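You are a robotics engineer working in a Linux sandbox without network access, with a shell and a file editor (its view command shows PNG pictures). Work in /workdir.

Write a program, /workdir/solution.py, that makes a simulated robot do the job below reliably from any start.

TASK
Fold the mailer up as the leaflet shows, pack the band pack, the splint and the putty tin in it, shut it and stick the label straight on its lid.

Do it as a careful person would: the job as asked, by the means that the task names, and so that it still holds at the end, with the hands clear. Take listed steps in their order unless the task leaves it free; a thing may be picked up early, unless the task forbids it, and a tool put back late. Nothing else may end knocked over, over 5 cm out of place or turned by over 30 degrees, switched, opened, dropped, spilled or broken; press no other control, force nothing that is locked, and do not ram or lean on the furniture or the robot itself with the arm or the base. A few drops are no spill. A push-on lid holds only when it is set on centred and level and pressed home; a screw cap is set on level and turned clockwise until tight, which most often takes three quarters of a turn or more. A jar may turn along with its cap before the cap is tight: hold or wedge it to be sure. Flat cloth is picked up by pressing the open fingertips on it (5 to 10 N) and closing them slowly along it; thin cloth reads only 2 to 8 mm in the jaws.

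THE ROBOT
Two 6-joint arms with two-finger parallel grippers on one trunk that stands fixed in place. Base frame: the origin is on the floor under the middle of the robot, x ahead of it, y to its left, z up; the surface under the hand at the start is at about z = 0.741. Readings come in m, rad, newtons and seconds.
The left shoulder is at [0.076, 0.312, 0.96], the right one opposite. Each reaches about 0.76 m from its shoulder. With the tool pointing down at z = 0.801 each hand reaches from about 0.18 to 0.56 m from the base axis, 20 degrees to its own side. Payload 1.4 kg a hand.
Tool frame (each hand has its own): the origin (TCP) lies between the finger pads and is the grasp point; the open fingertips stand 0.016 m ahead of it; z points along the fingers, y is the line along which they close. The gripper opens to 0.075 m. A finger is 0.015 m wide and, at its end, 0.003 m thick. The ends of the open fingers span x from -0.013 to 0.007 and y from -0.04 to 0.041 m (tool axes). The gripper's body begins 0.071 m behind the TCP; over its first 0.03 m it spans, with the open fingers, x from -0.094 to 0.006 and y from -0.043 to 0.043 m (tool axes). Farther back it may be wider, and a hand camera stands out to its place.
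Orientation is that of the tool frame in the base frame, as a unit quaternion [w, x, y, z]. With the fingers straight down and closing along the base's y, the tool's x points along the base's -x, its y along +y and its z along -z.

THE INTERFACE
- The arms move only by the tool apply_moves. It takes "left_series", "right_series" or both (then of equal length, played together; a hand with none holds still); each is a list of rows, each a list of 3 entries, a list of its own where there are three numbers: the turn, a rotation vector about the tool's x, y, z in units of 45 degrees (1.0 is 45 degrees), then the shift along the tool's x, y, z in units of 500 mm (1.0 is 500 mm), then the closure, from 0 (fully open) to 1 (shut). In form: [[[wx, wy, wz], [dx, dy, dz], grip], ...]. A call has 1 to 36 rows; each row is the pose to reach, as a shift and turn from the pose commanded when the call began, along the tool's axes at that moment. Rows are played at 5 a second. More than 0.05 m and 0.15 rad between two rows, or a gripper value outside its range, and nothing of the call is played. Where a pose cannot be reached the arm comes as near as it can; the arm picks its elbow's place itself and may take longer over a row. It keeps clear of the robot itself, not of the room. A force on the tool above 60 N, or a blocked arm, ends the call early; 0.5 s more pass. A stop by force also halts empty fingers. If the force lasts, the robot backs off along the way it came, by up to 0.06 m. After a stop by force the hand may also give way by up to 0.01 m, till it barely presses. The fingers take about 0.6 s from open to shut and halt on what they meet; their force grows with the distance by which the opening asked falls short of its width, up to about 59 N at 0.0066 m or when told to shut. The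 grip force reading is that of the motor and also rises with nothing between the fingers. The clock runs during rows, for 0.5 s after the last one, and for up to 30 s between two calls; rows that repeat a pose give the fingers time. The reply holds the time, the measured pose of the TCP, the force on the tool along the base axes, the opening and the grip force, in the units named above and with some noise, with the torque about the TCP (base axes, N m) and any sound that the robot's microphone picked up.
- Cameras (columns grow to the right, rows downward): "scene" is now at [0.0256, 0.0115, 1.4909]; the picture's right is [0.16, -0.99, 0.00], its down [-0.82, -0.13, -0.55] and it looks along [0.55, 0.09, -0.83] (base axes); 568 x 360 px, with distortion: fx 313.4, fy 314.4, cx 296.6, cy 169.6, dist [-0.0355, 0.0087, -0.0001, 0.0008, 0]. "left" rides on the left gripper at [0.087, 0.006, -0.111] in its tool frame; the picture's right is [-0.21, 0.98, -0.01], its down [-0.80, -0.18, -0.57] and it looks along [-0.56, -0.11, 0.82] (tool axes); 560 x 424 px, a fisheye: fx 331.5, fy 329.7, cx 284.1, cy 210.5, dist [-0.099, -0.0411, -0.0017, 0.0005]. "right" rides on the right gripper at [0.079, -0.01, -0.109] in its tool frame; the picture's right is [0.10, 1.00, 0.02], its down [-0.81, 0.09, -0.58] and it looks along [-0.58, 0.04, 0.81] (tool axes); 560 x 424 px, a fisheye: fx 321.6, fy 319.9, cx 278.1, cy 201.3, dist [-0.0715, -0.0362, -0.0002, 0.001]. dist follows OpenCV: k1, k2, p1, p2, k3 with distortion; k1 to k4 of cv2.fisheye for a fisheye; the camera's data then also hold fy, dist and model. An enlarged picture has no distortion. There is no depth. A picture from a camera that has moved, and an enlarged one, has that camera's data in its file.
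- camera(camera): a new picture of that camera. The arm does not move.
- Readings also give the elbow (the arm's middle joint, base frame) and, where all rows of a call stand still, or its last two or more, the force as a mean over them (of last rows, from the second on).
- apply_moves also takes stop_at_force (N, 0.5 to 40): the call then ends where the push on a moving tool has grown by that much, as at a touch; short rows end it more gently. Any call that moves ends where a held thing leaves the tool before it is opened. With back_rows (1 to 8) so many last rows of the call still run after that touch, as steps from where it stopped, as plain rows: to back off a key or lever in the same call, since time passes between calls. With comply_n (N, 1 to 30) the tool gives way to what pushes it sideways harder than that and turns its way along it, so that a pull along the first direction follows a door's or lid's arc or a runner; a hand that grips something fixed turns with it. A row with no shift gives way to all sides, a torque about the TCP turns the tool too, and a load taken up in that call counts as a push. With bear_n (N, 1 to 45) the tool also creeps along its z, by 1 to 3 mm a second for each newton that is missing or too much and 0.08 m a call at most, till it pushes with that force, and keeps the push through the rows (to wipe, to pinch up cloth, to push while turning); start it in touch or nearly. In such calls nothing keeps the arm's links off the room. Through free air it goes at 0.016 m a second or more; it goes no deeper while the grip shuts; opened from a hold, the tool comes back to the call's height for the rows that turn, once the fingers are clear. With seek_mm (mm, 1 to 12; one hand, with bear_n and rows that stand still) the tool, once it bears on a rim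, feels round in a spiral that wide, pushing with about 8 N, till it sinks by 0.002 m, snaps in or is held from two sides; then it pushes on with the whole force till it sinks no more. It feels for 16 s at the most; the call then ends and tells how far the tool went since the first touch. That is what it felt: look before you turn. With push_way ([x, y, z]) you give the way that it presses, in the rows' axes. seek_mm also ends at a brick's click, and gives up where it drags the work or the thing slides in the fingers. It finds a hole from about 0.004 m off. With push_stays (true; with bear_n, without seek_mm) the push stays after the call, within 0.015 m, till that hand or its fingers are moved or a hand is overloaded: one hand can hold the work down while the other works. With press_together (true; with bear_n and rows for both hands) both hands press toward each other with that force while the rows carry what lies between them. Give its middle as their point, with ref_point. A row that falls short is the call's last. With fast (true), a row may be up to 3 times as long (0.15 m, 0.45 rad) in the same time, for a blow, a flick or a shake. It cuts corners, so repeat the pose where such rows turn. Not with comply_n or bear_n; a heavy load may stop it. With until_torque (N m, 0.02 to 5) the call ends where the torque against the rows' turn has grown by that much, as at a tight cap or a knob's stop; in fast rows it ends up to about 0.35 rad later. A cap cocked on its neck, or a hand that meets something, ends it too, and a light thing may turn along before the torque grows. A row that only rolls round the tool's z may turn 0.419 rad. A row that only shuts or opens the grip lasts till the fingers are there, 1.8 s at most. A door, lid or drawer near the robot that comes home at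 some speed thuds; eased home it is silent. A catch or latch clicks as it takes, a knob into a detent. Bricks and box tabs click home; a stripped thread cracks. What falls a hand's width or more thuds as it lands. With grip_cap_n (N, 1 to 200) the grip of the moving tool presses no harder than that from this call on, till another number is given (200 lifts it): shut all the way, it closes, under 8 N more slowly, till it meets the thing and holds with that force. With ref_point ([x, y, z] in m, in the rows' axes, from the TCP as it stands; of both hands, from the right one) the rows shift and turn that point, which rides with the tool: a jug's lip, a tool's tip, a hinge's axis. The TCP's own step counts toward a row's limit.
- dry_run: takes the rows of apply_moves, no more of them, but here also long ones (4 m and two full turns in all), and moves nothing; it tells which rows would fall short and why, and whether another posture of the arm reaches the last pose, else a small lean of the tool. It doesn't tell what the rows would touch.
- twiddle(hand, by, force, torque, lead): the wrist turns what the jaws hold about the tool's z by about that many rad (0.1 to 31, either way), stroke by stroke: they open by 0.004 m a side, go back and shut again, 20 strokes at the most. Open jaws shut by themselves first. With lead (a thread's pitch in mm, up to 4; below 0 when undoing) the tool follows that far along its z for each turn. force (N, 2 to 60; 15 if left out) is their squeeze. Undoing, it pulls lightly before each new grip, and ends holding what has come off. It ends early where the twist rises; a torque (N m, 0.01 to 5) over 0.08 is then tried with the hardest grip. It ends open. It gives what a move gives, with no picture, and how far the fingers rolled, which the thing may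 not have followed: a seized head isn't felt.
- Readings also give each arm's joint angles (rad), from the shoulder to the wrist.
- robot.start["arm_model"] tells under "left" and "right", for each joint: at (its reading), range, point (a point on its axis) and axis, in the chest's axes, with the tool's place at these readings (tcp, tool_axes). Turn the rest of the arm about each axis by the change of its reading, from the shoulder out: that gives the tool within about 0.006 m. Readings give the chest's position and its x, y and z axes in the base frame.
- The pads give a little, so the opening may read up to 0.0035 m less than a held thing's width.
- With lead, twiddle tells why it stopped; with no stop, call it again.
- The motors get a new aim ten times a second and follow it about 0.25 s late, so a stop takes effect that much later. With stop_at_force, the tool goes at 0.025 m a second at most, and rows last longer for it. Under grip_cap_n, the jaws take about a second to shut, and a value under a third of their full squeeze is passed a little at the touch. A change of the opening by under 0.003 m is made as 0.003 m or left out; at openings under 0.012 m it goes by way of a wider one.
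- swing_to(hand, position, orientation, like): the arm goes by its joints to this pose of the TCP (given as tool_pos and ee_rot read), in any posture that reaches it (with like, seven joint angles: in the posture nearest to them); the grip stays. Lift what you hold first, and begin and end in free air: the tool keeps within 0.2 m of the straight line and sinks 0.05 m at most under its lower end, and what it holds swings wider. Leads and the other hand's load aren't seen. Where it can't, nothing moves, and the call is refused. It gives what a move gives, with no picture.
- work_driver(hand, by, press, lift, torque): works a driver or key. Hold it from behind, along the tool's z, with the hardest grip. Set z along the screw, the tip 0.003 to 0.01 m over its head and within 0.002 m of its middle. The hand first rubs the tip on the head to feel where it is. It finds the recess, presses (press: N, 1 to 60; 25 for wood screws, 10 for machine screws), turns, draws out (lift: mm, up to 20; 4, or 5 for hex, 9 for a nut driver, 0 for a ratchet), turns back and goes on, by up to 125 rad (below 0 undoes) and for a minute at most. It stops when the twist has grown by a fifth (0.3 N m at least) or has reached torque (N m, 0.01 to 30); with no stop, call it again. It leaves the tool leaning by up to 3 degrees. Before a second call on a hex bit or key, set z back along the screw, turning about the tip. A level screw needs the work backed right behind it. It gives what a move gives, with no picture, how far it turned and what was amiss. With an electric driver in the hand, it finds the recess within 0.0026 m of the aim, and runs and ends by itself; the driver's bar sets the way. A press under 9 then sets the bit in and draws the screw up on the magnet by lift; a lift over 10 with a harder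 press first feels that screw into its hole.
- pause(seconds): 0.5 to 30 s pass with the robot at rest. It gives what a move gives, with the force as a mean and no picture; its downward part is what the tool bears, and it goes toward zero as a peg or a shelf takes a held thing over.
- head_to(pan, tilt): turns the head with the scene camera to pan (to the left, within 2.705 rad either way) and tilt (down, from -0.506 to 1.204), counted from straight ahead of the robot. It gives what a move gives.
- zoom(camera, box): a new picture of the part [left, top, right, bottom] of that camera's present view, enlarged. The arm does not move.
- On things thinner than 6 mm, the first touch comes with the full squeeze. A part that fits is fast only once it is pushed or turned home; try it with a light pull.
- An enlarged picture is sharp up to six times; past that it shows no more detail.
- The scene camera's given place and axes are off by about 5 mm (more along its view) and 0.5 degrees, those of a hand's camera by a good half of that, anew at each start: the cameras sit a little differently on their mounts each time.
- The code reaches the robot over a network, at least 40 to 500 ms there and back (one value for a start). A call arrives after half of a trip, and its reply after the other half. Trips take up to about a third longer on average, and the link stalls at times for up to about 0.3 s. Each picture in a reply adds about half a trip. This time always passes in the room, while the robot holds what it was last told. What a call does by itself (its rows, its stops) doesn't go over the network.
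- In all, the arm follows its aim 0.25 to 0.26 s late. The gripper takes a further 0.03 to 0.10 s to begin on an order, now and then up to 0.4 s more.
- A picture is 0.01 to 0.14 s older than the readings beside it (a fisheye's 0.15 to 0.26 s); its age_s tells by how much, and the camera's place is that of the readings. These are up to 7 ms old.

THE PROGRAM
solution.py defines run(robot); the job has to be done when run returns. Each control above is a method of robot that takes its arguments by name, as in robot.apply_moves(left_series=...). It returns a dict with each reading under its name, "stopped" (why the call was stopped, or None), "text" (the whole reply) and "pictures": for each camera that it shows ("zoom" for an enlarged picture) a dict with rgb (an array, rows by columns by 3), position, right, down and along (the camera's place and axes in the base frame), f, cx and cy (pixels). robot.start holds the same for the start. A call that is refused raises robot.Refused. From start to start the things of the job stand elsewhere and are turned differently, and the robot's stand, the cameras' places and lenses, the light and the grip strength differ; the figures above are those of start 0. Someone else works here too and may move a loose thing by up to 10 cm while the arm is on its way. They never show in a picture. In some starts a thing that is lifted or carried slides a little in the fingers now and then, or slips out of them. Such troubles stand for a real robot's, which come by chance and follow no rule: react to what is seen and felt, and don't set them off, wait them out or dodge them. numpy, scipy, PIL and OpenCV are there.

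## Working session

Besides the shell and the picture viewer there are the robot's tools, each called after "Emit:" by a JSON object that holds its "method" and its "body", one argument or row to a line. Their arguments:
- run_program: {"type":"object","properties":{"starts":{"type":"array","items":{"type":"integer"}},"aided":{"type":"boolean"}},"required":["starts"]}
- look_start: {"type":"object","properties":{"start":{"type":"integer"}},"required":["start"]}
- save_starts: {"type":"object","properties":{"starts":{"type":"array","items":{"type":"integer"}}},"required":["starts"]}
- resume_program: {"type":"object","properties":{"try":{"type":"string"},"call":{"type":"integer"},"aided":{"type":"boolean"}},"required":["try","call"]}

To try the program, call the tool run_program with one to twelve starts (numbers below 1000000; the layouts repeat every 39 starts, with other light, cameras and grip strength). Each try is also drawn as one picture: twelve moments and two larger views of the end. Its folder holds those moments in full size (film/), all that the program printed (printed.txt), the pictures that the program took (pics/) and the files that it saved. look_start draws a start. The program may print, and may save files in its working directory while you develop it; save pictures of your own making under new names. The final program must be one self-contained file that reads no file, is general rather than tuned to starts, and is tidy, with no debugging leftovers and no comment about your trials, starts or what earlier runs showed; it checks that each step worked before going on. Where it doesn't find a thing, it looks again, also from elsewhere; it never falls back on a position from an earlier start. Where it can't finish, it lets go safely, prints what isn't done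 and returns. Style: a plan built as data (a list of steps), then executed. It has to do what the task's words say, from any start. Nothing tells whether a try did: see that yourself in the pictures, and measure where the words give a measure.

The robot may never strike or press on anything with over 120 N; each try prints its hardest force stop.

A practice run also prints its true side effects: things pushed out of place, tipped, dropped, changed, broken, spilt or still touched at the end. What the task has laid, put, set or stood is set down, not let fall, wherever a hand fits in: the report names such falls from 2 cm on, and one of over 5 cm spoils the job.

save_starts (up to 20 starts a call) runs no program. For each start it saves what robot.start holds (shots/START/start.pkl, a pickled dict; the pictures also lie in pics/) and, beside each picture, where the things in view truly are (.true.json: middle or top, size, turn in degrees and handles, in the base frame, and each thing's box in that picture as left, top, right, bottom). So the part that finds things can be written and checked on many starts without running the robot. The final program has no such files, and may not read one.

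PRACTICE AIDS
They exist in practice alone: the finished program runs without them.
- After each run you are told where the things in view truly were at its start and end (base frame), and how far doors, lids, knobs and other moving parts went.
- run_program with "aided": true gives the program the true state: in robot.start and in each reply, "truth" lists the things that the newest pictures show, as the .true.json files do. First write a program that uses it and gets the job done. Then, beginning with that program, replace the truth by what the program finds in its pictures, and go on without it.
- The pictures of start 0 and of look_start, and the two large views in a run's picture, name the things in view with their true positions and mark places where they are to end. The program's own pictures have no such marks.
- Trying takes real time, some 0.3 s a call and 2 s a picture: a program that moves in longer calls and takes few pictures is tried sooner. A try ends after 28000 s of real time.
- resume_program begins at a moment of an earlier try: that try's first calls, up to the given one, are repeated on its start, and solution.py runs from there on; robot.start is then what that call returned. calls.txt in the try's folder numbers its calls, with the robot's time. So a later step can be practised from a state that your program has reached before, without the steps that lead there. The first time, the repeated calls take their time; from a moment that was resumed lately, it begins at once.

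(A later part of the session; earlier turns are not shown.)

```bash
cd /workdir && ls runs | tail -15 && python3 tools/sum.py 'runs/143_*' && wc -l src/*.py && cat s.sh g.sh
```

```text
140_start42
141_start42
142_start42
143_start195
143_start197
143_start200
143_start202
143_start205
143_start208
143_start213
143_start215
143_start218
143_start222
143_start226
143_start231
143_start195 Not done: crease the front wall; lift the fr END [479s #257] real 574 cpu 33
    crease front wall#105 x5 dddh
143_start197 Not done: shut the lid; press the lid home;  END [1606s #729] real 2251 cpu 135
    lift front wall#161 x1  left hand was stopped on its way @step_back>travel. | raise left side#307 x3 d | crease right side#364 x3 | lock right side#462 x2 d | shut lid#674 x5
143_start200 Not done: shut the lid; press the lid home;  END [1543s #686] real 2141 cpu 138
    crease left side#279 x3 | raise left side#330 x2 | raise right side#358 x3 d | pack splint#491 x3  splint is not between the fingers @pack>carry>feel. | shut lid#629 x5
143_start202 Not done: fold the left wing; fold the right END [1512s #774] real 2137 cpu 206
    crease left side#259 x3 | raise left side#311 x3 | raise right side#358 x2 d | lock right side#485 x3 ddddd there is no place for the mailer where the hands have room @bring_to>best_place. | AGAIN fold left wing#770 x4  left hand has no reach at stop 0 of its stroke @fold_wing>plan>plan_stroke.
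143_start205 Not done: turn in the left front ear; turn i END [724s #334] real 901 cpu 64
    turn in left front ear#258 x5
143_start208 Not done: lift the front wall; lift the lid; END [1654s #925] real 2151 cpu 133
    crease front wall#108 x1 ddddddddddddd | lift front wall#296 x5 dddddddddddddddddddddddddddddddddddddddddddddddd
143_start213 Not done: crease the left side; raise the le END [895s #392] real 1202 cpu 86
    crease left side#279 x3 d | AGAIN crease left side#358 x2
143_start215 Not done: raise the left side; crease the ri END [822s #368] real 1346 cpu 77
    raise left side#289 x5
143_start218 Not done: turn in the left front ear; turn i END [702s #333] real 901 cpu 68
    turn in left front ear#258 x5
143_start222 Not done: crease the front wall; lift the fr END [283s #188] real 341 cpu 25
    prise up an ear#80 x2  a hand was stopped in its stroke @prise_ear. | raise ear as a handle#110 x1  a hand was stopped in its stroke @raise_ear>bend_over. | crease front wall#127 x5  no hand can draw the mailer by its left back ear @bring_to>drag>plan_dragging.
143_start226 Not done: raise the left side; raise the rig END [1040s #429] real 1328 cpu 92
    crease front wall#105 x1 ddd | crease left side#300 x3 | raise left side#351 x5
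143_start231 Not done: lock the right side; pack the band END [1414s #574] real 2048 cpu 421
    crease left side#274 x3 | raise right side#341 x3 | lock right side#414 x7 ddddddddddd there is no place for the mailer where the hands have room @bring_to>best_place.
    77 src/blank.py
   263 src/core.py
   349 src/fold.py
    87 src/label.py
   218 src/look.py
   417 src/motion.py
   161 src/pack.py
    99 src/plan.py
   134 src/shut.py
   250 src/sight.py
   148 src/slide.py
   167 src/survey.py
   281 src/work.py
  2651 total
# sh s.sh RUN FROMPATTERN [TOPATTERN]: one line a step
awk -v a="$2" -v b="${3:-@@@}" '/^STEP/{if($0~a)p=1; if($0~b)p=0} p' runs/$1/log.txt | grep -E "${G:-STEP|SEEN|>>|PRINT|DRAG|CRASH|STUCK|MOVED}" | sed -E 's/\[[0-9]+s\] //; s/ cpu [0-9]+//; s/SEEN.*\|//; s/^STEP \[[0-9]+s /@/; s/\(the readings.*one//; s/; the commanded pose is now the measured one//; s/stopped in row//; s/the force on the tool passed its limit at/FORCE/; s/out of reach, approached as far as the arm can//; s/the held thing left the tool/slip/; s/, got to.*//; s/Not done:.*/NOT DONE/; s/ the / /g' | sed -E "s/${X:-@@@}//g" | tr -s ' ' | tr '\n' ';' | sed 's/;@#/\n#/g' | cut -c1-${W:-260}; echo
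# sh g.sh RUN FROM [N]: condensed log from a step on
awk -v a="$2" '/^STEP/&&$0~a{p=1} p' runs/$1/log.txt | grep -vE "not at|why|ITEM|MOVED (band|splint|putty)" | sed -E 's/\[[0-9]+s\] //; s/ cpu [0-9]+//; s/ z\[[-0-9 ]+\]//g; s/ c\[[0-9 ]+\] [0-9]+s//; s/ err\[[-0-9 ]+\] [-0-9.]+//; s/; the commanded pose is now the measured one//' | sed -E "s/${X:- [LR](o|t|i|fe|be)=[-0-9(!)]+}//g; s/  +/ /g" | cut -c1-${W:-130} | head -${3:-30}
```

```bash
cd /workdir && cat src/plan.py src/fold.py
```

```text
# ---------------------------------------------------------------- the plan

@dataclass
class Step:
    what: str
    action: Callable  # takes the bench and the number of earlier attempts
    measure: Callable  # takes the bench and tells how far the step has got
    goal: float = 0.5
    kept: float = 0.5  # what will do once it is done, or has been tried three times
    stand: Stand = None
    tries: int = 5


def crease(*names):
    return lambda bench: sum(bench.angles[name] for name in names)


def ear_height(bench):
    """An ear is wanted as a handle till the back wall is up."""
    return 90 if bench.angles["back"] > 33 else max(map(bench.angles.get, BACK_EARS))


def achieved(what):
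    return lambda bench: what in bench.achieved


AS_IT_LIES = Stand()
OPEN = Stand(0.395)
CLEAR_BEHIND = replace(OPEN, hidden=((-70, 240, 120), (70, 240, 120)))
BY_THE_SIDE = {hand: Stand(0.41, ((SIDE[hand] * 250, 0, 50),)) for hand in HANDS}
TRAY = Stand(0.41)

PLAN = [
    Step("find the things", survey, achieved("survey")),
    *[Step(f"gauge the {hand} hand", partial(calibrate, hand=hand), achieved(f"{hand} hand")) for hand in HANDS],
    Step("prise up an ear", prise_ear, ear_height, 10, 8, AS_IT_LIES),
    Step("raise the ear as a handle", raise_ear, ear_height, 30, 24, AS_IT_LIES),
    Step("crease the front wall", partial(crease_wall, wall="front", spots=((50, -98), (75, -98), (25, -98))), crease("front"), 7, 6, OPEN),
    Step("lift the front wall", partial(raise_front, over=137), crease("front"), 58, 46, OPEN),
    Step("lift the lid", lift_back, crease("back"), 36, 33, CLEAR_BEHIND),
    Step("stand the back wall up", raise_back, crease("back"), 82, 68, OPEN),
    Step("stand the front wall up", partial(raise_front, over=161), crease("front"), 83, 72, OPEN),
    *[Step(f"turn in the {ear}", partial(fold_ear, ear=ear), crease(ear), 65, 45, OPEN)
      for ear in ("left back ear", "left front ear", "right back ear", "right front ear")],
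    *[step for hand in HANDS for step in (
        Step(f"crease the {hand} side", partial(crease_wall, wall=f"{hand} outer", spots=((152, -30), (156, -48), (156, -10))),
             crease(*side_panels(hand)[:3]), 8, 6, TRAY),
        Step(f"raise the {hand} side", partial(raise_side, hand=hand), crease(f"{hand} outer"), 30, 25, BY_THE_SIDE[hand]))],
    *[Step(f"lock the {hand} side", partial(lock_side, hand=hand), achieved(f"{hand} side"), stand=TRAY, tries=7) for hand in HANDS],
    *[Step(f"pack the {name}", partial(pack, name=name), achieved(name), stand=replace(TRAY, rehearsed=False), tries=9)
      for name in ITEMS],
    Step("bend the lid's wings", bend_wings, lambda bench: min(bench.angles[f"{hand} wing"] for hand in HANDS), 35, 25, TRAY),
    *[Step(f"fold the {hand} wing", partial(fold_wing, hand=hand), crease(f"{hand} wing"), 85, 78, TRAY) for hand in HANDS],
    Step("bend the tuck flap", bend_tuck, crease("tuck"), 35, 28, TRAY),
    Step("shut the lid", shut_lid, crease("lid"), 61, 61, TRAY),
    Step("press the lid home", press_lid, crease("lid"), 86, 61, AS_IT_LIES),
    Step("stick the label on", stick_label, achieved("label"), tries=4),
    Step("see that the lid has stayed shut", press_lid, crease("lid"), 86, 86, AS_IT_LIES),
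]


def perform(bench, step, attempt):
    """One attempt at a step, and a look at what came of it."""
    bench.whim = bench.random.normal(0, 0.3 * min(attempt // 2, 2), (3, 3))
    for arm in bench.arms.values():
        arm.wariness *= bool(attempt)
    try:
        if step.stand:
            bring_to(bench, attempt, step.stand, step.action)
        step.action(bench, attempt)
        bench.step_back()
    except Trouble as trouble:
        print(f"Could not {step.what}: {trouble}.")
        bench.recover()
    if step.stand:
        with contextlib.suppress(Trouble):
            find_mailer(bench)


def execute(bench, plan):
    """Always works on the first step that is not done; gives the steps that are left."""
    while True:
        left = [step for step in plan if step.measure(bench) < (step.kept if step.what in bench.passed else step.goal)]
        bench.passed |= {step.what for step in plan[:plan.index(left[0]) if left else None]}
        if not left or bench.attempts[left[0].what] >= left[0].tries:
            return left
        step = left[0]
        (bench.passed.add if bench.attempts[step.what] == 2 else bench.passed.discard)(step.what)
        perform(bench, step, bench.attempts[step.what])
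        bench.attempts[step.what] += 1


def run(robot):
    bench = Bench(Rig(robot))
    left = execute(bench, PLAN)
    bench.recover()
    print("Not done: " + "; ".join(step.what for step in left) if left else "Done.")


# ---------------------------------------------------------------- strokes that fold

LEANS = (42, 30, 18, 8)
BACK_EARS = ("left back ear", "right back ear")


def side_of(panel):
    return SIDE[panel.split()[0]]


def ear_prising(ear, push):
    """Stops that raise a flat ear: a finger lands beside its edge, pushes on it and takes it up by friction."""
    out = side_of(ear) * EX
    hinge, crease, tilts = 100 * out + 87 * EY, np.cross(out, EZ), np.tile(np.arange(-42, 43, 7), 2)
    # The pad's lowest corner has to lead: else it is a ramp that rides over the card.
    turns = (rot(np.outer(np.sign(tilts), EZ) * -9 * DEG) @ rot(-crease * 12 * DEG) @ rot(np.outer(tilts, out) * DEG)
             @ np.repeat([axes(-EZ, crease), axes(-EZ, -crease)], len(tilts) // 2, 0))

    def stop(angle, reach, push=0.0, up=0.0, height=0.0, speed=0.08):
        return touch(hinge + rot(crease * angle * DEG) @ out * reach + EZ * height, EZ, lambda _: (tilts / 40) ** 2,
                     out, turns, closure=0, force=up * EZ - push * rot(crease * 0.7 * angle * DEG) @ out,
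                     without=(ear,), speed=speed, grasps=1e3 * np.arange(len(turns)))

    return ([stop(0, 65, height=18), stop(0, 65), stop(0, 65, 0, -4), stop(0, 58, 7, -4, speed=0.035),
             stop(0, 58, push, -2, speed=0.04), stop(0, 58, push, 0, speed=0.02)]
            + [stop(angle, 58, push, min(1.5, angle / 8), speed=0.01 + angle / 2000) for angle in range(8, 41, 8)]
            + [stop(32, 59, speed=0.15), stop(25, 75)])


def by_handle(hand, handle, angles, taking=False, along=20):
    """A stop that pinches a raised ear, or the standing front wall so far from its middle (mm), or is about to."""
    if handle == "front":
        spot, bends, ways = (SIDE[hand] * along, -98), (88, 82), 90 + SIDE[hand] * np.arange(-10, 61, 10)
    else:
        spot, bends, ways = (side_of(handle) * 134, 88), (45, 57, 69), 90 + side_of(handle) * np.arange(60, 121, 10)
    if taking or handle == "front":
        bends = np.clip(bends, 42, max(42, angles[handle] + 14))
    return astride(handle, *spot, angles, bends, ways, closure=closure_for(44 * taking), speed=0.05)


def tipping(hand, handle, crease, angles):
    """Stops that take the mailer by a handle and bend a crease whose far side stays on the table."""
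    lying, last = ("floor", 15) if crease == PANELS[handle][0] else (crease, 2)
    return [by_handle(hand, handle, {**angles, crease: angle, "lying": lying}, not angle, 40)
            for angle in (0, 10, 20, 30, *np.linspace(38 if handle == "front" else 46, last, 6))]


def crease_push(panel, angles, radius, length=200):
    """About the force that holds a panel at its angle, at a distance (mm) from a crease of some length."""
    return folded(angles)[panel][:3, 2] * (0.45 + 0.006 * angles[panel]) * length / radius


def eased(stops):
    """The same stops backwards, with the push fading out."""
    return [replace(stop, force=np.array(stop.force) * share)
            for stop, share in zip(stops[::-1], np.linspace(0.7, 0, len(stops)))]


def back_lifting(ear, angles):
    """Stops that lift one end of the mailer by its ear, bend that flat again and turn the back wall up by it."""
    s, far, now = side_of(ear), OTHER[ear.split()[0]], angles["back"]

    def stop(tilt, angle, *bends):
        then = {**angles, **side_angles(far, 0, tilt), "back": angle, "lying": f"{far} inner"}
        return astride(ear, s * 134, 90, then, bends, 90 + s * np.arange(75, 101, 5), closure=closure_for(0 if tilt else 44))

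    return [stop(*station) for station in (
        (0, now, 42), (10, now, 25, 35), (22, now, 0, 10), (33, now, -14), (42, now, -26), (36, 25, -5, 5), (30, 50, 0, 8),
        (30, 75, 0, 8), (30, 102, 0, 8), (25, 78, 0, 8), (16, 58, 5), (8, 48, 9))]


def back_pressing(hand, now, over):
    """Stops that bend the standing back wall far over with shut fingers, so that it springs back upright."""
    def stop(angle, off=0):
        angles = {"back": angle, "lid": min(2, 1.9 * (155 - angle))}  # the lid comes to lie on the front wall
        x, y = np.interp(angle, (55, 100), (80, 25)), np.interp(angle, (45, 90, 135), (185, 150, 134))
        return behind("lid", SIDE[hand] * x, y, angles, near(2, (-SIDE[hand], 0, -1), 75), off, speed=0.05,
                      force=crease_push("back", angles, y - 62) * np.clip((angle - now) / 50, 0, 1),
                      without=(f"{hand} wing",) if angle < 80 else ())

    way = [stop(now, 25)] + [stop(angle) for angle in np.linspace(now, over, 6)]
    return way + eased([stop(92, 28)] + [stop(angle) for angle in np.linspace(92, over, 5)[:-1]])


def leaning(out, lean, skews=(-12, 0, 12)):
    """Orientations whose fingers close across a crease and lean outward from it, with their costs."""
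    crease, tilts = np.cross(out, EZ), np.tile(np.arange(-56, 57, 8), 2)
    turns = (rot(-crease * lean * DEG) @ rot(np.outer(tilts, out) * DEG)
             @ np.repeat([axes(-EZ, crease), axes(-EZ, -crease)], len(tilts) // 2, 0))
    return (np.vstack([rot(EZ * skew * DEG) @ turns for skew in skews]),
            np.concatenate([(tilts / 45) ** 2 + abs(skew) / 30 for skew in skews]))


def rearing(panel, edge, out, way, back, lean, length, depth):
    """Stops that put a leaning finger under the raised edge of a panel and take it through a list of creases.

    back: the creases on the way back, as the card follows the finger. length: of the crease; depth: of the finger, in mm.
    """
    crease, (turns, costs) = np.cross(out, EZ), leaning(out, lean)
    costs += ((42 - lean) / 45) ** 2

    def stop(angles, off=0.0, high=0.0):
        place, slope = folded(angles)[panel], sum(angles.values())
        point = apply(place, np.array([*edge, 0]) * MM) / MM - depth * rot(crease * max(slope, 90 - lean) * DEG) @ out
        point = np.maximum(point, (-np.inf, -np.inf, 1)) + off * out + high * EZ
        rise = min(90 - slope, lean + 12) * DEG
        size = (0.45 + 0.006 * max(angles.values())) * length / np.interp(slope + lean, (70, 90), (40, 46))
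        size *= np.clip((slope - sum(way[0].values())) / 20, 0, 1) / math.sin(slope * DEG + rise)
        return touch(point, EZ if slope < 40 else -place[:3, 2], lambda _: costs, out, turns, angles=angles,
                     force=size * (EZ * math.sin(rise) - out * math.cos(rise)), without=tuple(angles), speed=0.05,
                     closure=closure_for(np.interp(slope, (60, 120), (75, 23 + depth))))

    return ([stop(way[0], 22, 20), stop(way[0], 14)] + [stop(angles) for angles in way]
            + eased([stop(back[-1], 20, 5)] + [stop(angles) for angles in back[::-1]]))


def front_turning(x, now, over, lean):
    way, back = np.linspace(now, over, 9), np.linspace(over, 0.62 * (over - 8), 5)[1:]
    return rearing("front", (x, -124.5), -EY, *([{"front": a} for a in part] for part in (way, back)), lean, 200, 17)


def ear_turning(ear, angles, over):
    """Stops that swing an ear far into the box with shut fingers."""
    hand, wall, _ = ear.split()
    now = angles[ear]

    def stop(angle, off=0):
        then = {**angles, ear: angle}
        y = np.interp(angle, (0, 70, 130), (73, 79, 71)) * (1 if wall == "back" else -1)
        return behind(ear, SIDE[hand] * 146, y, then, near(2, (-SIDE[hand], 0.2, -1.2), 60),
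                      off, force=crease_push(ear, then, 46, 57) * np.clip((angle - now) / 50, 0, 1), speed=0.05)

    way = [stop(now, 16)] + [stop(angle) for angle in np.linspace(now, over, 7)]
    return way + eased([stop(75, 20)] + [stop(angle) for angle in np.linspace(75, over, 5)[:-1]])


def ear_pressing(ear, angles):
    """Stops that set shut fingertips across an ear's top edge and draw it down to the floor: its wall stands upright."""
    hand, wall, _ = ear.split()
    turns = TURNS[(np.abs(TURNS[:, 0, 0]) > 0.75) & (np.abs(TURNS[:, 2, 0]) < 0.2) & (TURNS[:, 2, 2] < -0.5)]

    def stop(angle, high=0.0, press=0.0):
        place = folded({**angles, wall: angle})[ear]
        point = apply(place, np.array([SIDE[hand] * 125, 120 if wall == "back" else -120, 1.5]) * MM) / MM
        return touch(point + high * EZ, EZ, both(near(2, -EZ, 70), near(0, EX, 45, True)), None, turns, angles={wall: angle}, force=-press * EZ,
                     without=(ear,), speed=0.04, grasps=1e3 * np.arange(len(turns)))

    now = angles[wall]
    return [stop(now, 22), stop(now, 0, 2), stop(now, 0, 6), stop(92, 0, 8), stop(88, 3), stop(86, 25)]


def side_panels(hand):
    return tuple(f"{hand} {name}" for name in ("outer", "top", "inner", "front ear", "back ear"))


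def side_angles(hand, outer, rolled):
    """The creases of a side wall whose inner part is rolled so far."""
    top = np.interp(rolled, (0, 55, 100, 150, 180), (0, 38, 70, 85, 85))
    return dict(zip(side_panels(hand), (outer, top, rolled - top)))


def side_rolling(hand, y, angles):
    """Stops that roll the inner wall over with one finger, while the other bears up the outer wall."""
    s, outer, inner = SIDE[hand], f"{hand} outer", f"{hand} inner"
    now = np.minimum([angles[outer], rolled(angles, hand)], (84, 135))

    def stop(raised, rolled, off=0):
        then = {**side_angles(hand, raised, rolled), "back": 93}
        places = folded(then)
        high, radius = np.interp(rolled, (100, 150), (48, 26)), np.interp(raised + rolled, (110, 190, 240), (36, 48, 46))
        point = apply(places[inner], np.array([s * (173.1 + radius), y, -off]) * MM) / MM
        span = point - apply(places[outer], np.array([s * (103.2 + high), y, 0]) * MM) / MM
        turns, costs = leaning(s * EX, min(50, math.atan2(span[2], -s * span[0]) / DEG), (0,))
        share = np.clip((raised - now[0]) / (88 - now[0]), 0, 1)
        return touch(point, -places[inner][:3, 2], lambda _: costs, -s * EX, turns, angles=then, speed=0.04,
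                     closure=closure_for(min(66, np.linalg.norm(span) + off)), without=side_panels(hand),
                     force=-share * np.array([s * np.interp(rolled, (100, 150), (1.2, 2.6)), 0,
                                              np.interp(raised + rolled, (110, 180), (0, 3.2))]))

    upright = 88, np.clip(now[1], 100, 140)
    way = [*np.linspace(now, upright, 4), *np.linspace(upright, (89, 150), 4)[1:]]
    return [stop(*now, 20)] + [stop(*pair) for pair in way]


def side_seating(hand, *stations):
    """Stops with the jaws astride the rolled wall, so far down that the palm can press on its ridge."""
    s, turns = SIDE[hand], axes((0.04 * SIDE[hand], 0.71, -0.7), (0.03 * SIDE[hand], -1, -1))[None]
    return [touch((s * x, y, z), -s * EX, None, -s * EX, turns, angles={**side_angles(hand, 90, 180), "back": 92}, speed=0.05,
                  closure=closure_for(opening), without=side_panels(hand), force=(s * push, 0.15 * press, -press),
                  at=PALM if press > 5 else TIP) for x, y, z, opening, push, press in stations]


def side_raising(hand, angles, lean):
    outer, roll = angles[f"{hand} outer"], rolled(angles, hand)
    way = [(outer, roll), *np.linspace((outer + 10, roll + 10), (86, roll + 25), 5), (88, 70)]
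    back = np.linspace((88, 60), (46, 36), 4)
    return rearing(f"{hand} inner", (SIDE[hand] * 233.7, 0), SIDE[hand] * EX,
                   *([side_angles(hand, *pair) for pair in part] for part in (way, back)), lean, 75, 28)


# ---------------------------------------------------------------- steps that fold

def bend_over(bench, stroke, dwell=8):
    """Plays a stroke, staying a while before its last five stops, so that the crease takes the bend."""
    bench.play(stroke[:-5])
    bench.settle(stroke[:-5])
    bench.rig.wait(dwell)
    bench.play(stroke[-5:])
    bench.angles.update(stroke.stops[-1].angles)


def handle_of(bench):
    return "front" if bench.angles["front"] > 45 else max(BACK_EARS, key=bench.angles.get)


def begin_at_ear(bench, ears, stops_for):
    """Pins the back wall down and begins the best stroke that either hand can make at one of these ears."""
    found = []
    for ear, hand in product(ears, HANDS):
        beside = apply(bench.mailer, np.array([side_of(ear) * 172, 87, 0]) * MM)
        spots = [(-side_of(ear) * x, 90) for x in (40, 60, 80)]
        if bench.inland(beside) > 0.01 and distances(*bench.things.values())[cells(beside)] > 0.03:
            with contextlib.suppress(Trouble):
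                stroke = bench.plan(hand, *stops_for(ear))
                bench.pinning(spots, stroke, press=25)
                found.append((stroke.cost + (hand not in ear), spots, stroke))
    if not found:
        raise Trouble("no hand can get at an ear")
    _, spots, stroke = min(found, key=lambda entry: entry[0])
    bench.hold(spots, stroke, press=25)
    return bench.begin(stroke)


def prise_ear(bench, attempt):
    stroke = begin_at_ear(bench, BACK_EARS, lambda ear: [ear_prising(ear, 7 + attempt % 3)])
    bench.angles[stroke.stops[0].without[0]] = 18
    bench.play(stroke[:-2])
    bench.rig.wait(2)
    bench.play(stroke[-2:])


def raise_ear(bench, attempt):
    ear = handle_of(bench)
    way, back = ([{ear: angle} for angle in np.linspace(*part)] for part in ((bench.angles[ear], 72, 5), (66, 40, 4)))
    choices = [rearing(ear, (side_of(ear) * 157, 87), side_of(ear) * EX, way, back, lean, 57, 17) for lean in LEANS]
    bend_over(bench, begin_at_ear(bench, [ear], lambda _: choices), 3)


def crease_wall(bench, attempt, wall, spots):
    """Gives a flat wall its first bend by the mailer's handle, so that a finger can get under it."""
    handle = handle_of(bench)
    hand = OTHER[wall.split()[0]] if handle == "front" else handle.split()[0]
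    stroke = bench.plan(hand, tipping(hand, handle, wall, bench.angles))
    bench.hold([(-SIDE[hand] * x, y) for x, y in spots], stroke)
    with bench.pinch(stroke) as rest:
        bench.angles[wall] = 12
        bench.play(rest[:-5])
        bench.rig.wait(4)
        bench.play(rest[-5:])


def raise_front(bench, attempt, over):
    stroke = bench.plan("left", *(front_turning(-32, bench.angles["front"], over + 5 * bool(attempt), lean) for lean in LEANS))
    bench.hold([(x, 25) for x in (20, 40, 60, 120)], stroke, press=27)
    bend_over(bench, bench.begin(stroke))


def lift_back(bench, attempt):
    ear = max(BACK_EARS, key=bench.angles.get)
    hand = ear.split()[0]
    stroke = bench.plan(hand, back_lifting(ear, bench.angles))
    bench.hold([(-SIDE[hand] * x, y) for x, y in ((198, -15), (210, -30))], stroke)
    with bench.pinch(stroke) as rest:
        bench.angles.update({ear: 1, "back": 48, **side_angles(OTHER[hand], 1, 10)})
        for part in (rest[:4], rest[4:8]):
            bench.play(part)
            bench.rig.wait(5)
        bench.play(rest[8:])


def raise_back(bench, attempt):
    stroke = bench.plan("left", back_pressing("left", bench.angles["back"], 161 + 5 * bool(attempt)))
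    bench.hold([(135, -15), (150, -15)], stroke, press=27)
    bend_over(bench, bench.begin(stroke))


def fold_ear(bench, attempt, ear):
    hand = ear.split()[0]
    stroke = bench.plan(hand, ear_turning(ear, bench.angles, 142))
    bench.hold([(-SIDE[hand] * x, 0) for x in (30, 55, 75)], stroke, press=14)
    bend_over(bench, bench.begin(stroke), 5)


def raise_side(bench, attempt, hand):
    stroke = bench.plan(hand, *(side_raising(hand, bench.angles, lean) for lean in LEANS))
    bench.hold([(-SIDE[hand] * x, 0) for x in (25, 45)], stroke, press=18)
    bend_over(bench, bench.begin(stroke), 5)


def stand_walls(bench):
    """Draws sagging front and back walls upright by their ears, which else stand too high for the side walls."""
    sagging = [wall for wall in ("front", "back") if bench.angles[wall] < 84.5 and "left side" not in bench.achieved]
    for wall in sagging:
        stroke = bench.plan("right", ear_pressing(f"right {wall} ear", bench.angles))
        bench.play(bench.begin(stroke)[:-2])
        bench.rig.wait(3)
        bench.play(stroke[-2:])
        bench.angles[wall] = 86
    if sagging:
        bench.step_back()
        find_mailer(bench)


def seat_side(bench, hand):
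    """Nips the rolled wall flat, keeps it so with a light grip and presses on its ridge ever harder, till its tabs click."""
    rig = bench.rig
    for presses in ((1, 10, 16, 20, 24, 28), (1, 18, 26, 32, 38)):
        for press, stop in zip(presses, side_seating(hand, *((100, 23, 17, 0, 0, press) for press in presses))):
            bench.play(Stroke(hand, [stop], bench.mailer @ stop.poses))
            for _ in range(5 if press == 1 else 0):
                for cap, seconds in ((200, 2), (5, 0.5)):
                    rig.grip(hand, 1, grip_cap_n=cap)
                    rig.wait(seconds)
                if bench.arms[hand].opening < 10 * MM:
                    break
            if "click" in rig.heard or bench.arms[hand].opening > 13 * MM:
                return


def lock_side(bench, attempt, hand):
    stand_walls(bench)
    way_in = side_seating(hand, (89, 21, 20, 31, -1, 4), (95, 22, 18, 19, 1, 1), (100, 23, 18, 0, 2, 1))
    way_out = side_seating(hand, (100, 23, 19, 9, 0, 0), (95, 23, 19, 18, 1, 0), (82, 20, 30, 44, 0, 0), (78, 12, 100, 70, 0, 0))
    stroke = bench.plan(hand, side_rolling(hand, 16, bench.angles) + way_in + way_out)
    bench.hold([(-SIDE[hand] * x, y) for x in (25, 45, 10) for y in (0, 25)], stroke, press=18)
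    bench.rig.heard = ""
    try:
        bench.play(bench.begin(stroke)[:-len(way_out)])
        with contextlib.suppress(Trouble):
            seat_side(bench, hand)
        bench.play(stroke[-len(way_out):])
        bench.rig.grip(hand, stroke.stops[-1].closure, grip_cap_n=200)
    finally:
        bench.seen.update(side_angles(hand, 52, 105))
        bench.angles.update(side_angles(hand, 90, 178))
        if "click" in bench.rig.heard:
            bench.achieved.add(f"{hand} side")
```

```bash
cd /workdir && cat src/work.py src/blank.py
```

```text
# ---------------------------------------------------------------- working on the mailer

ROUGH_TABLE_HEIGHT = 0.741
BRACE = np.array([0.52, 0.52, 0])
DRAWN_BACK = pose(None, -0.065 * EZ)
PARKED = {hand: pose(axes(-EZ, -EX), (0.27, -0.45 * SIDE[hand], 1.0)) for hand in HANDS}


@dataclass
class Stroke:
    """Stops with the tool poses chosen for them."""

    hand: str
    stops: list
    poses: np.ndarray
    cost: float = 0.0

    def __getitem__(self, part):
        return Stroke(self.hand, self.stops[part], self.poses[part])


class Bench:
    """The robot together with what is known of the things on the table."""

    def __init__(self, rig):
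        self.rig, self.arms, self.eyes = rig, rig.arms, Eyes(rig)
        self.mailer = level(0.4, 0, ROUGH_TABLE_HEIGHT, 0)
        self.seen = {name: 0.0 for name in PANELS}  # the creases as they were last measured
        self.angles = dict(self.seen)  # and as they should be by now
        self.edge = self.table_hue = self.label = None
        self.things, self.items = {}, {}  # points to keep clear of; the things to pack
        self.holds, self.clamps = {}, set()
        self.achieved = set()  # what was heard or checked and is not looked at again
        self.passed, self.attempts = set(), Counter()  # of the plan's steps
        self.random = np.random.default_rng(0)
        self.whim = np.zeros((3, 3))  # a liking for other postures, after a failure

    def inland(self, points):
        """How far points are behind the table's near edge."""
        return points[..., 0] - self.edge[0] - self.edge[1] * points[..., 1]

    def put(self, name, item):
        self.items[name], self.things[name] = item, box_points(item.place, item.size)

    def shift(self, mailer):
        """Takes note of a new pose of the mailer, and of what is packed in it."""
        for name in self.achieved & set(ITEMS):
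            self.put(name, replace(self.items[name], place=mailer @ inverse(self.mailer) @ self.items[name].place))
        self.mailer = mailer

    def rehearse(self, action, mailer, items=()):
        """Whether an action gets as far as its first move, with the mailer at a pose and only these loose things about."""
        def plan(hand, *choices):
            stroke = Bench.plan(trial, hand, *choices)
            trial.room(hand).route(PARKED[hand], stroke.poses[0], stroke.stops[0].closure, self.random)
            return stroke

        def halt(*_):
            raise StopIteration

        trial = copy.copy(self)
        trial.mailer, trial.plan, trial.travel = mailer, plan, halt
        trial.things = {name: cloud for name, cloud in self.things.items() if name in items or name not in ITEMS}
        try:
            action(trial, 0)
        except Trouble:
            return False
        except StopIteration:
            pass
        return True

    def locked_creases(self):
        """The creases that are not measured: of what still lies flat, is locked or is hidden under the lid."""
        def flat(name):
            return not name or not self.angles[name] and not self.seen[name] and flat(PANELS[name][0])

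        known = {name: self.angles[name] for name in PANELS if flat(name) or name in LID_PANELS[1:] and self.angles["lid"] > LOWERED}
        for hand in HANDS:
            if f"{hand} side" in self.achieved:
                known.update(zip(side_panels(hand), (89.6, 80, 99, 89.5, 89.5)))
        if {"left side", "right side"} <= self.achieved:
            known.update(front=89, back=90)
        return known

    def room(self, hand, angles=None, without=(), other=None):
        """The room for a hand, with the other arm where it is, or at the given poses and closure."""
        points = [apply(self.mailer, raised_points({**self.angles, **(angles or {})}, without))]
        points += [cloud for name, cloud in self.things.items() if name not in without]
        arm = self.arms[OTHER[hand]]
        return Room(self.arms[hand], self.mailer[2, 3], np.vstack(points),
                    whole_arm(arm.hand, *(other or ([arm.at, arm.aim], arm.closure))))

    def plan(self, hand, *choices):
        """The best of several lists of stops, as a stroke. The other arm is taken to be out of the way."""
        found, trouble, other = [], None, (PARKED[OTHER[hand]], 1.0)
        for stops in choices:
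            stops = [replace(stop, costs=stop.costs + np.sum(stop.poses[:, :3, :3] * self.whim, (1, 2))) for stop in stops]
            try:
                found.append((*plan_stroke(self.mailer, stops, (self.room(hand, stop.angles, stop.without, other)
                                                                for stop in stops)), stops))
            except Trouble as error:
                trouble = error
        if not found:
            raise trouble
        poses, cost, stops = min(found, key=lambda entry: entry[1])
        return Stroke(hand, stops, poses, cost)

    def travel(self, hand, goal, closure=1.0):
        """Takes a hand through free air to a pose."""
        self.let_go(hand)
        arm = self.arms[hand]
        joints = self.room(hand).route(arm.aim, goal, min(closure, arm.closure), self.random)
        if not self.rig.follow(hand, joints, closure):
            raise Trouble(f"the {hand} hand was stopped on its way")

    def begin(self, stroke):
        """Travels to a stroke's first stop and gives the rest of it."""
        self.travel(stroke.hand, stroke.poses[0], stroke.stops[0].closure)
        return stroke[1:]

    def pushed(self, stroke, extra=0.0):
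        return [pushing(stroke.hand, T, self.mailer[:3, :3] @ stop.force + extra, stop.at)
                for stop, T in zip(stroke.stops, stroke.poses)]

    def play(self, *strokes, extra=0.0):
        """Plays a stroke, or two together; a hand that holds the mailer braces against the push."""
        paths = {stroke.hand: [(T, stop.closure) for stop, T in zip(stroke.stops, self.pushed(stroke, extra))]
                 for stroke in strokes}
        stops = strokes[0].stops
        for hand, (T, force) in self.holds.items():
            paths[hand] = [pushing(hand, T, force - self.mailer[:3, :3] @ (BRACE * stop.force)) for stop in stops]
        if not self.rig.move(paths, [stop.speed for stop in stops]):
            raise Trouble("a hand was stopped in its stroke")

    def short_of(self, stroke):
        return apply(stroke.poses[-1], TIP) - apply(self.arms[stroke.hand].at, TIP)

    def settle(self, stroke, most=4.0, repeats=3):
        """At a stroke's last stop, pushes on harder or softer (by so many newtons at most) till the tips are there."""
        way, extra = unit(np.diff(apply(stroke.poses[-2:], TIP), axis=0)[0]), 0.0
        for _ in range(repeats):
            lag = self.short_of(stroke) @ way
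            if abs(lag) > MM:
                extra = np.clip(extra + 220 * lag, -most / 2, most)
                self.play(stroke[-1:], extra=extra * way)
        return extra * way

    def home_in(self, hand, goal, within=0.8 * MM):
        """In free air, makes up for what the tool falls short of a pose."""
        arm = self.arms[hand]
        for _ in range(3):
            lag = apply(goal, TIP) - apply(arm.at, TIP)
            if not within < np.linalg.norm(lag) < 0.012:
                break
            self.rig.move({hand: [pose(None, 0.7 * lag) @ arm.aim]})

    def tip(self, hand):
        """Where the fingertips are in the mailer's frame, in mm."""
        return apply(inverse(self.mailer) @ self.arms[hand].at, TIP) / MM

    def holding_pose(self, hand, stop, strokes, press):
        """The best of a stop's poses for a hand that has to leave room for these strokes."""
        stops = [stop for stroke in strokes for stop in stroke.stops]
        poses = np.vstack([[*stroke.poses, *self.pushed(stroke)] for stroke in strokes])
        room = self.room(hand, without=stop.without, other=(poses, min(stop.closure for stop in stops)))
        swept = [raised_points({**self.angles, **passed.angles}, stop.without) for passed in stops]
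        room.points = np.vstack([room.points, apply(self.mailer, np.vstack(swept))])
        room.points = room.points[np.unique((room.points / 0.01).round(), axis=0, return_index=True)[1]]
        brace = -BRACE * max((stop.force for stop in stops), key=lambda force: math.hypot(*force[:2]))
        return plan_stroke(self.mailer, [replace(stop, force=brace - press * EZ)], [room])[0][0]

    def bear_down(self, hand, T, press):
        force = -press * EZ * 0.165 / max(0.165, gap(T, pushing(hand, T, -press * EZ))[0])
        for force in np.outer((1, 0.8, 0.6), force):
            self.holds[hand] = T, force
            if self.rig.move({hand: [pushing(hand, T, force * share) for share in (0, 0.2, 0.45, 0.7, 1)]},
                             [0.07, 0.1, 0.16, 0.16, 0.16]):
                return
        raise Trouble(f"the {hand} hand cannot hold the mailer down")

    def pinning(self, spots, *strokes, press=16, height=3):
        """A pose for the hand that these strokes leave free, with its shut tips on the mailer at one of the spots."""
        hand = OTHER[strokes[0].hand]
        spots = [spot for spot in spots if self.inland(apply(self.mailer, np.array([*spot, 0]) * MM)) > 0.022]
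        if not spots:
            raise Trouble("the mailer has no table under it where it is to be held down")
        like = near(2, self.mailer[:3, :3].T @ (0.15, 0.25 * SIDE[hand], -1), 45)
        return self.holding_pose(hand, either([touch((*spot, height), EZ, like) for spot in spots]), strokes, press)

    def hold(self, spots, *strokes, press=16, height=3):
        """Pins the mailer down for these strokes."""
        hand, T = OTHER[strokes[0].hand], self.pinning(spots, *strokes, press=press, height=height)
        self.travel(hand, pose(None, 0.02 * EZ) @ T)
        self.bear_down(hand, T, press)

    @contextlib.contextmanager
    def pinch(self, stroke):
        """Takes a panel between the fingers at a stroke's first stop, for as long as the rest of it is played."""
        self.clamp(stroke.hand, stroke.poses[0], 0)
        del self.holds[stroke.hand]
        yield stroke[1:]
        self.holds[stroke.hand] = stroke.poses[-1], np.zeros(3)
        self.let_go(stroke.hand)

    def clamp(self, hand, T, press):
        """Holds the mailer by a panel."""
        self.travel(hand, T @ DRAWN_BACK, closure_for(44))
        self.rig.move({hand: [T]})
        self.home_in(hand, T, 2 * MM)
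        self.rig.grip(hand, 1)
        self.clamps.add(hand)
        self.bear_down(hand, T, press)

    def let_go(self, hand):
        if hand in self.holds:
            T, force = self.arms[hand].at, self.holds.pop(hand)[1]
            away = [pose(None, 0.025 * EZ) @ T]
            if hand in self.clamps:
                self.clamps.remove(hand)
                away = [(goal, closure_for(44)) for goal in (T, T, T, T @ DRAWN_BACK)]
            self.rig.move({hand: [pushing(hand, T, force * share) for share in (0.7, 0.45, 0.2, 0)] + away}, 0.16)

    def step_back(self):
        """Takes both hands out of the head camera's way."""
        for hand in sorted(HANDS, key=lambda hand: hand in self.holds):
            if gap(self.arms[hand].aim, PARKED[hand])[0] > 0.01:
                self.travel(hand, PARKED[hand])

    def recover(self):
        """After trouble: takes the force off both hands, opens them a little, draws them back and parks them."""
        self.holds, self.clamps = {}, set()
        for _ in range(3):
            with contextlib.suppress(Trouble):
                for hand, arm in self.arms.items():
                    if gap(arm.at, PARKED[hand])[0] > 0.03:
                        self.rig.come_to_rest(hand)
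                        arm.load, loose = 0.0, closure_for(min(75, arm.opening / MM + 14 * (arm.opening > 1.5 * MM)))
                        self.rig.grip(hand, loose, grip_cap_n=200)
                        ways = arm.at @ pose(None, self.random.normal(0, 0.015, (40, 3))) @ DRAWN_BACK
                        ways = pose(None, 0.015 * EZ) @ ways
                        self.rig.move({hand: [ways[np.argmax(self.room(hand).clearance(ways, loose))]]})
                return self.step_back()


def on_panel(name, x, y, angles, off=0, **more):
    """A stop with the fingertips on a panel's outside, at a place of the flat blank (mm), or so far off it."""
    place = folded(angles)[name]
    return touch(apply(place, np.array([x, y, -off]) * MM) / MM, -place[:3, 2], angles=angles, **more)


FINGER_EDGES = np.array([(x, side * (2.5 + 0.37 * back), 16 - back) for back in range(0, 50, 4)
                         for x in (7, -9 - 1.27 * back) for side in (-1, 1)]) * MM


def behind(name, x, y, angles, like, off=0, **more):
    """A stop with shut fingers laid on a panel's outside, their tips over a place of the flat blank (mm)."""
    place, outline = folded(angles)[name], PANELS[name][3]
    costs = like(TURNS)
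    turns = place[:3, :3].T @ TURNS[np.isfinite(costs)]
    flat = pose(turns, np.array([x, y, 0]) * MM - turns @ TIP)
    points = apply(flat, FINGER_EDGES)
    over = np.all((points[..., :2] > outline.min(0)[:2]) & (points[..., :2] < outline.max(0)[:2]), -1)
    depth = np.where(over, points[..., 2], 0).max(1)
    flat[:, 2, 3] -= depth + off * MM
    return Stop(place @ flat, costs[np.isfinite(costs)] + ((points[..., 2].max(1) + depth) / 0.03) ** 2, angles, **more)


def astride(name, x, y, angles, bends, ways, **more):
    """A stop with a finger on each face of a panel and the tips at a place of the flat blank (mm).

    bends: what the panel's own crease may be, the best first; ways: where the tool may point, in degrees from the blank's x.
    """
    ways = np.asarray(ways, float) * DEG
    turns = np.array([axes(z, s * np.cross(EZ, z)) for s in (1, -1) for z in rot(np.outer(ways, EZ)) @ EX])
    flat = pose(turns, np.array([x, y, 1.5]) * MM - turns @ TIP)
    poses = np.vstack([folded({**angles, name: bend})[name] @ flat for bend in bends])
    costs = np.repeat(((np.array(bends) - bends[0]) / 25) ** 2, len(flat))
    return Stop(poses, costs, angles, grasps=np.tile(1e3 * np.concatenate([ways, ways + 10]), len(bends)),
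                **{"without": (name,), **more})

# ---------------------------------------------------------------- the mailer
# Its frame: origin under the middle of its floor, x to its right, y toward its lid, z up.

CARD = 3 * MM
HUB = np.array([0, 58, 0]) * MM  # the middle of the flat blank


def _both_sides(half):
    return half + [(-x, y) for x, y in reversed(half) if x]


def _panels():
    """name: (parent, point on the crease, axis that folds it up, outline), for the flat blank in mm."""
    ear = [(100, 65), (153.5, 65), (157, 68.5), (157, 106), (132.5, 119.5), (100, 122)]
    panels = {
        "floor": (None, (0, 0), (1, 0), _both_sides([(103.2, -61.5), (103.2, 61.5)])),
        "front": ("floor", (0, -61.5), (-1, 0),
                  _both_sides([(0, -114), (7.5, -117), (10.5, -124.5), (100, -124.5), (100, -61.5)])),
        "back": ("floor", (0, 61.5), (1, 0), _both_sides([(100, 61.5), (100, 124.5)])),
        "lid": ("back", (0, 124.5), (1, 0), _both_sides([(92.2, 124.5), (92.2, 244)])),
        "tuck": ("lid", (0, 244), (1, 0),
                 _both_sides([(87.3, 244), (87.3, 278), (84.5, 289), (76.5, 297), (65.5, 300)])),
    }
    side = {
        "front ear": ("front", 100, [(x, -y) for x, y in reversed(ear)]),
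        "back ear": ("back", 100, ear),
        "outer": ("floor", 103.2, [(103.2, -61.5), (166.4, -62.3), (166.4, 62.3), (103.2, 61.5)]),
        "top": ("outer", 166.4, [(166.4, -58), (173.1, -58), (173.1, 58), (166.4, 58)]),
        "inner": ("top", 173.1, [(173.1, -58), (233.7, -55.5), (233.7, 55.5), (173.1, 58)]),
        "wing": ("lid", 92.2, [(92.2, 126.5), (99, 127), (110, 131.5), (128, 148), (145.7, 176.5),
                               (145.7, 217.5), (92.2, 236.5)]),
    }
    for hand, s in (("left", -1), ("right", 1)):
        for name, (parent, crease, outline) in side.items():
            panels[f"{hand} {name}"] = (f"{hand} {parent}" if parent in side else parent, (s * crease, 0),
                                        (0, -s), [(s * x, y) for x, y in outline[::s]])
    return {name: (parent, np.array([*point, 1.5]) * MM, np.array([*axis, 0.0]),
                   np.array([(x, y, 1.5) for x, y in outline]) * MM)
            for name, (parent, point, axis, outline) in panels.items()}


PANELS = _panels()
LID_PANELS = ("lid", "tuck", "left wing", "right wing")


def folded(angles):
    """For each panel, the motion that takes it from the flat blank to where these creases (degrees) put it.

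    Under "lying", another panel than the floor may be named that stays flat on the table.
    """
    places = {None: np.eye(4)}
    for name, (parent, point, axis, _) in PANELS.items():
        angle = angles.get(name, 0.0)
        places[name] = places[parent] @ about(point, axis * angle * DEG) if angle else places[parent]
    if "lying" in angles:
        return {name: inverse(places[angles["lying"]]) @ place for name, place in places.items()}
    return places


def _cover(outline):
    """Points spread over a panel."""
    low, high = outline.min(0), outline.max(0)
    grid = [(x, y, low[2]) for x in np.arange(low[0] + 0.012, high[0], 0.016)
            for y in np.arange(low[1] + 0.012, high[1], 0.016)
            if cv2.pointPolygonTest(outline[:, :2].astype(np.float32), (x, y), True) > 0.005]
    return np.vstack([outline, along_outline(outline, 0.01)[0], np.reshape(grid, (-1, 3))])


PANEL_POINTS = {name: _cover(panel[3]) for name, panel in PANELS.items()}


def raised_points(angles, without=()):
    """Points of the panels that stand off the table."""
    places = folded(angles)
    points = np.vstack([apply(places[name], PANEL_POINTS[name]) for name in PANELS if name not in without])
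    return points[points[:, 2] > 5 * MM]
```

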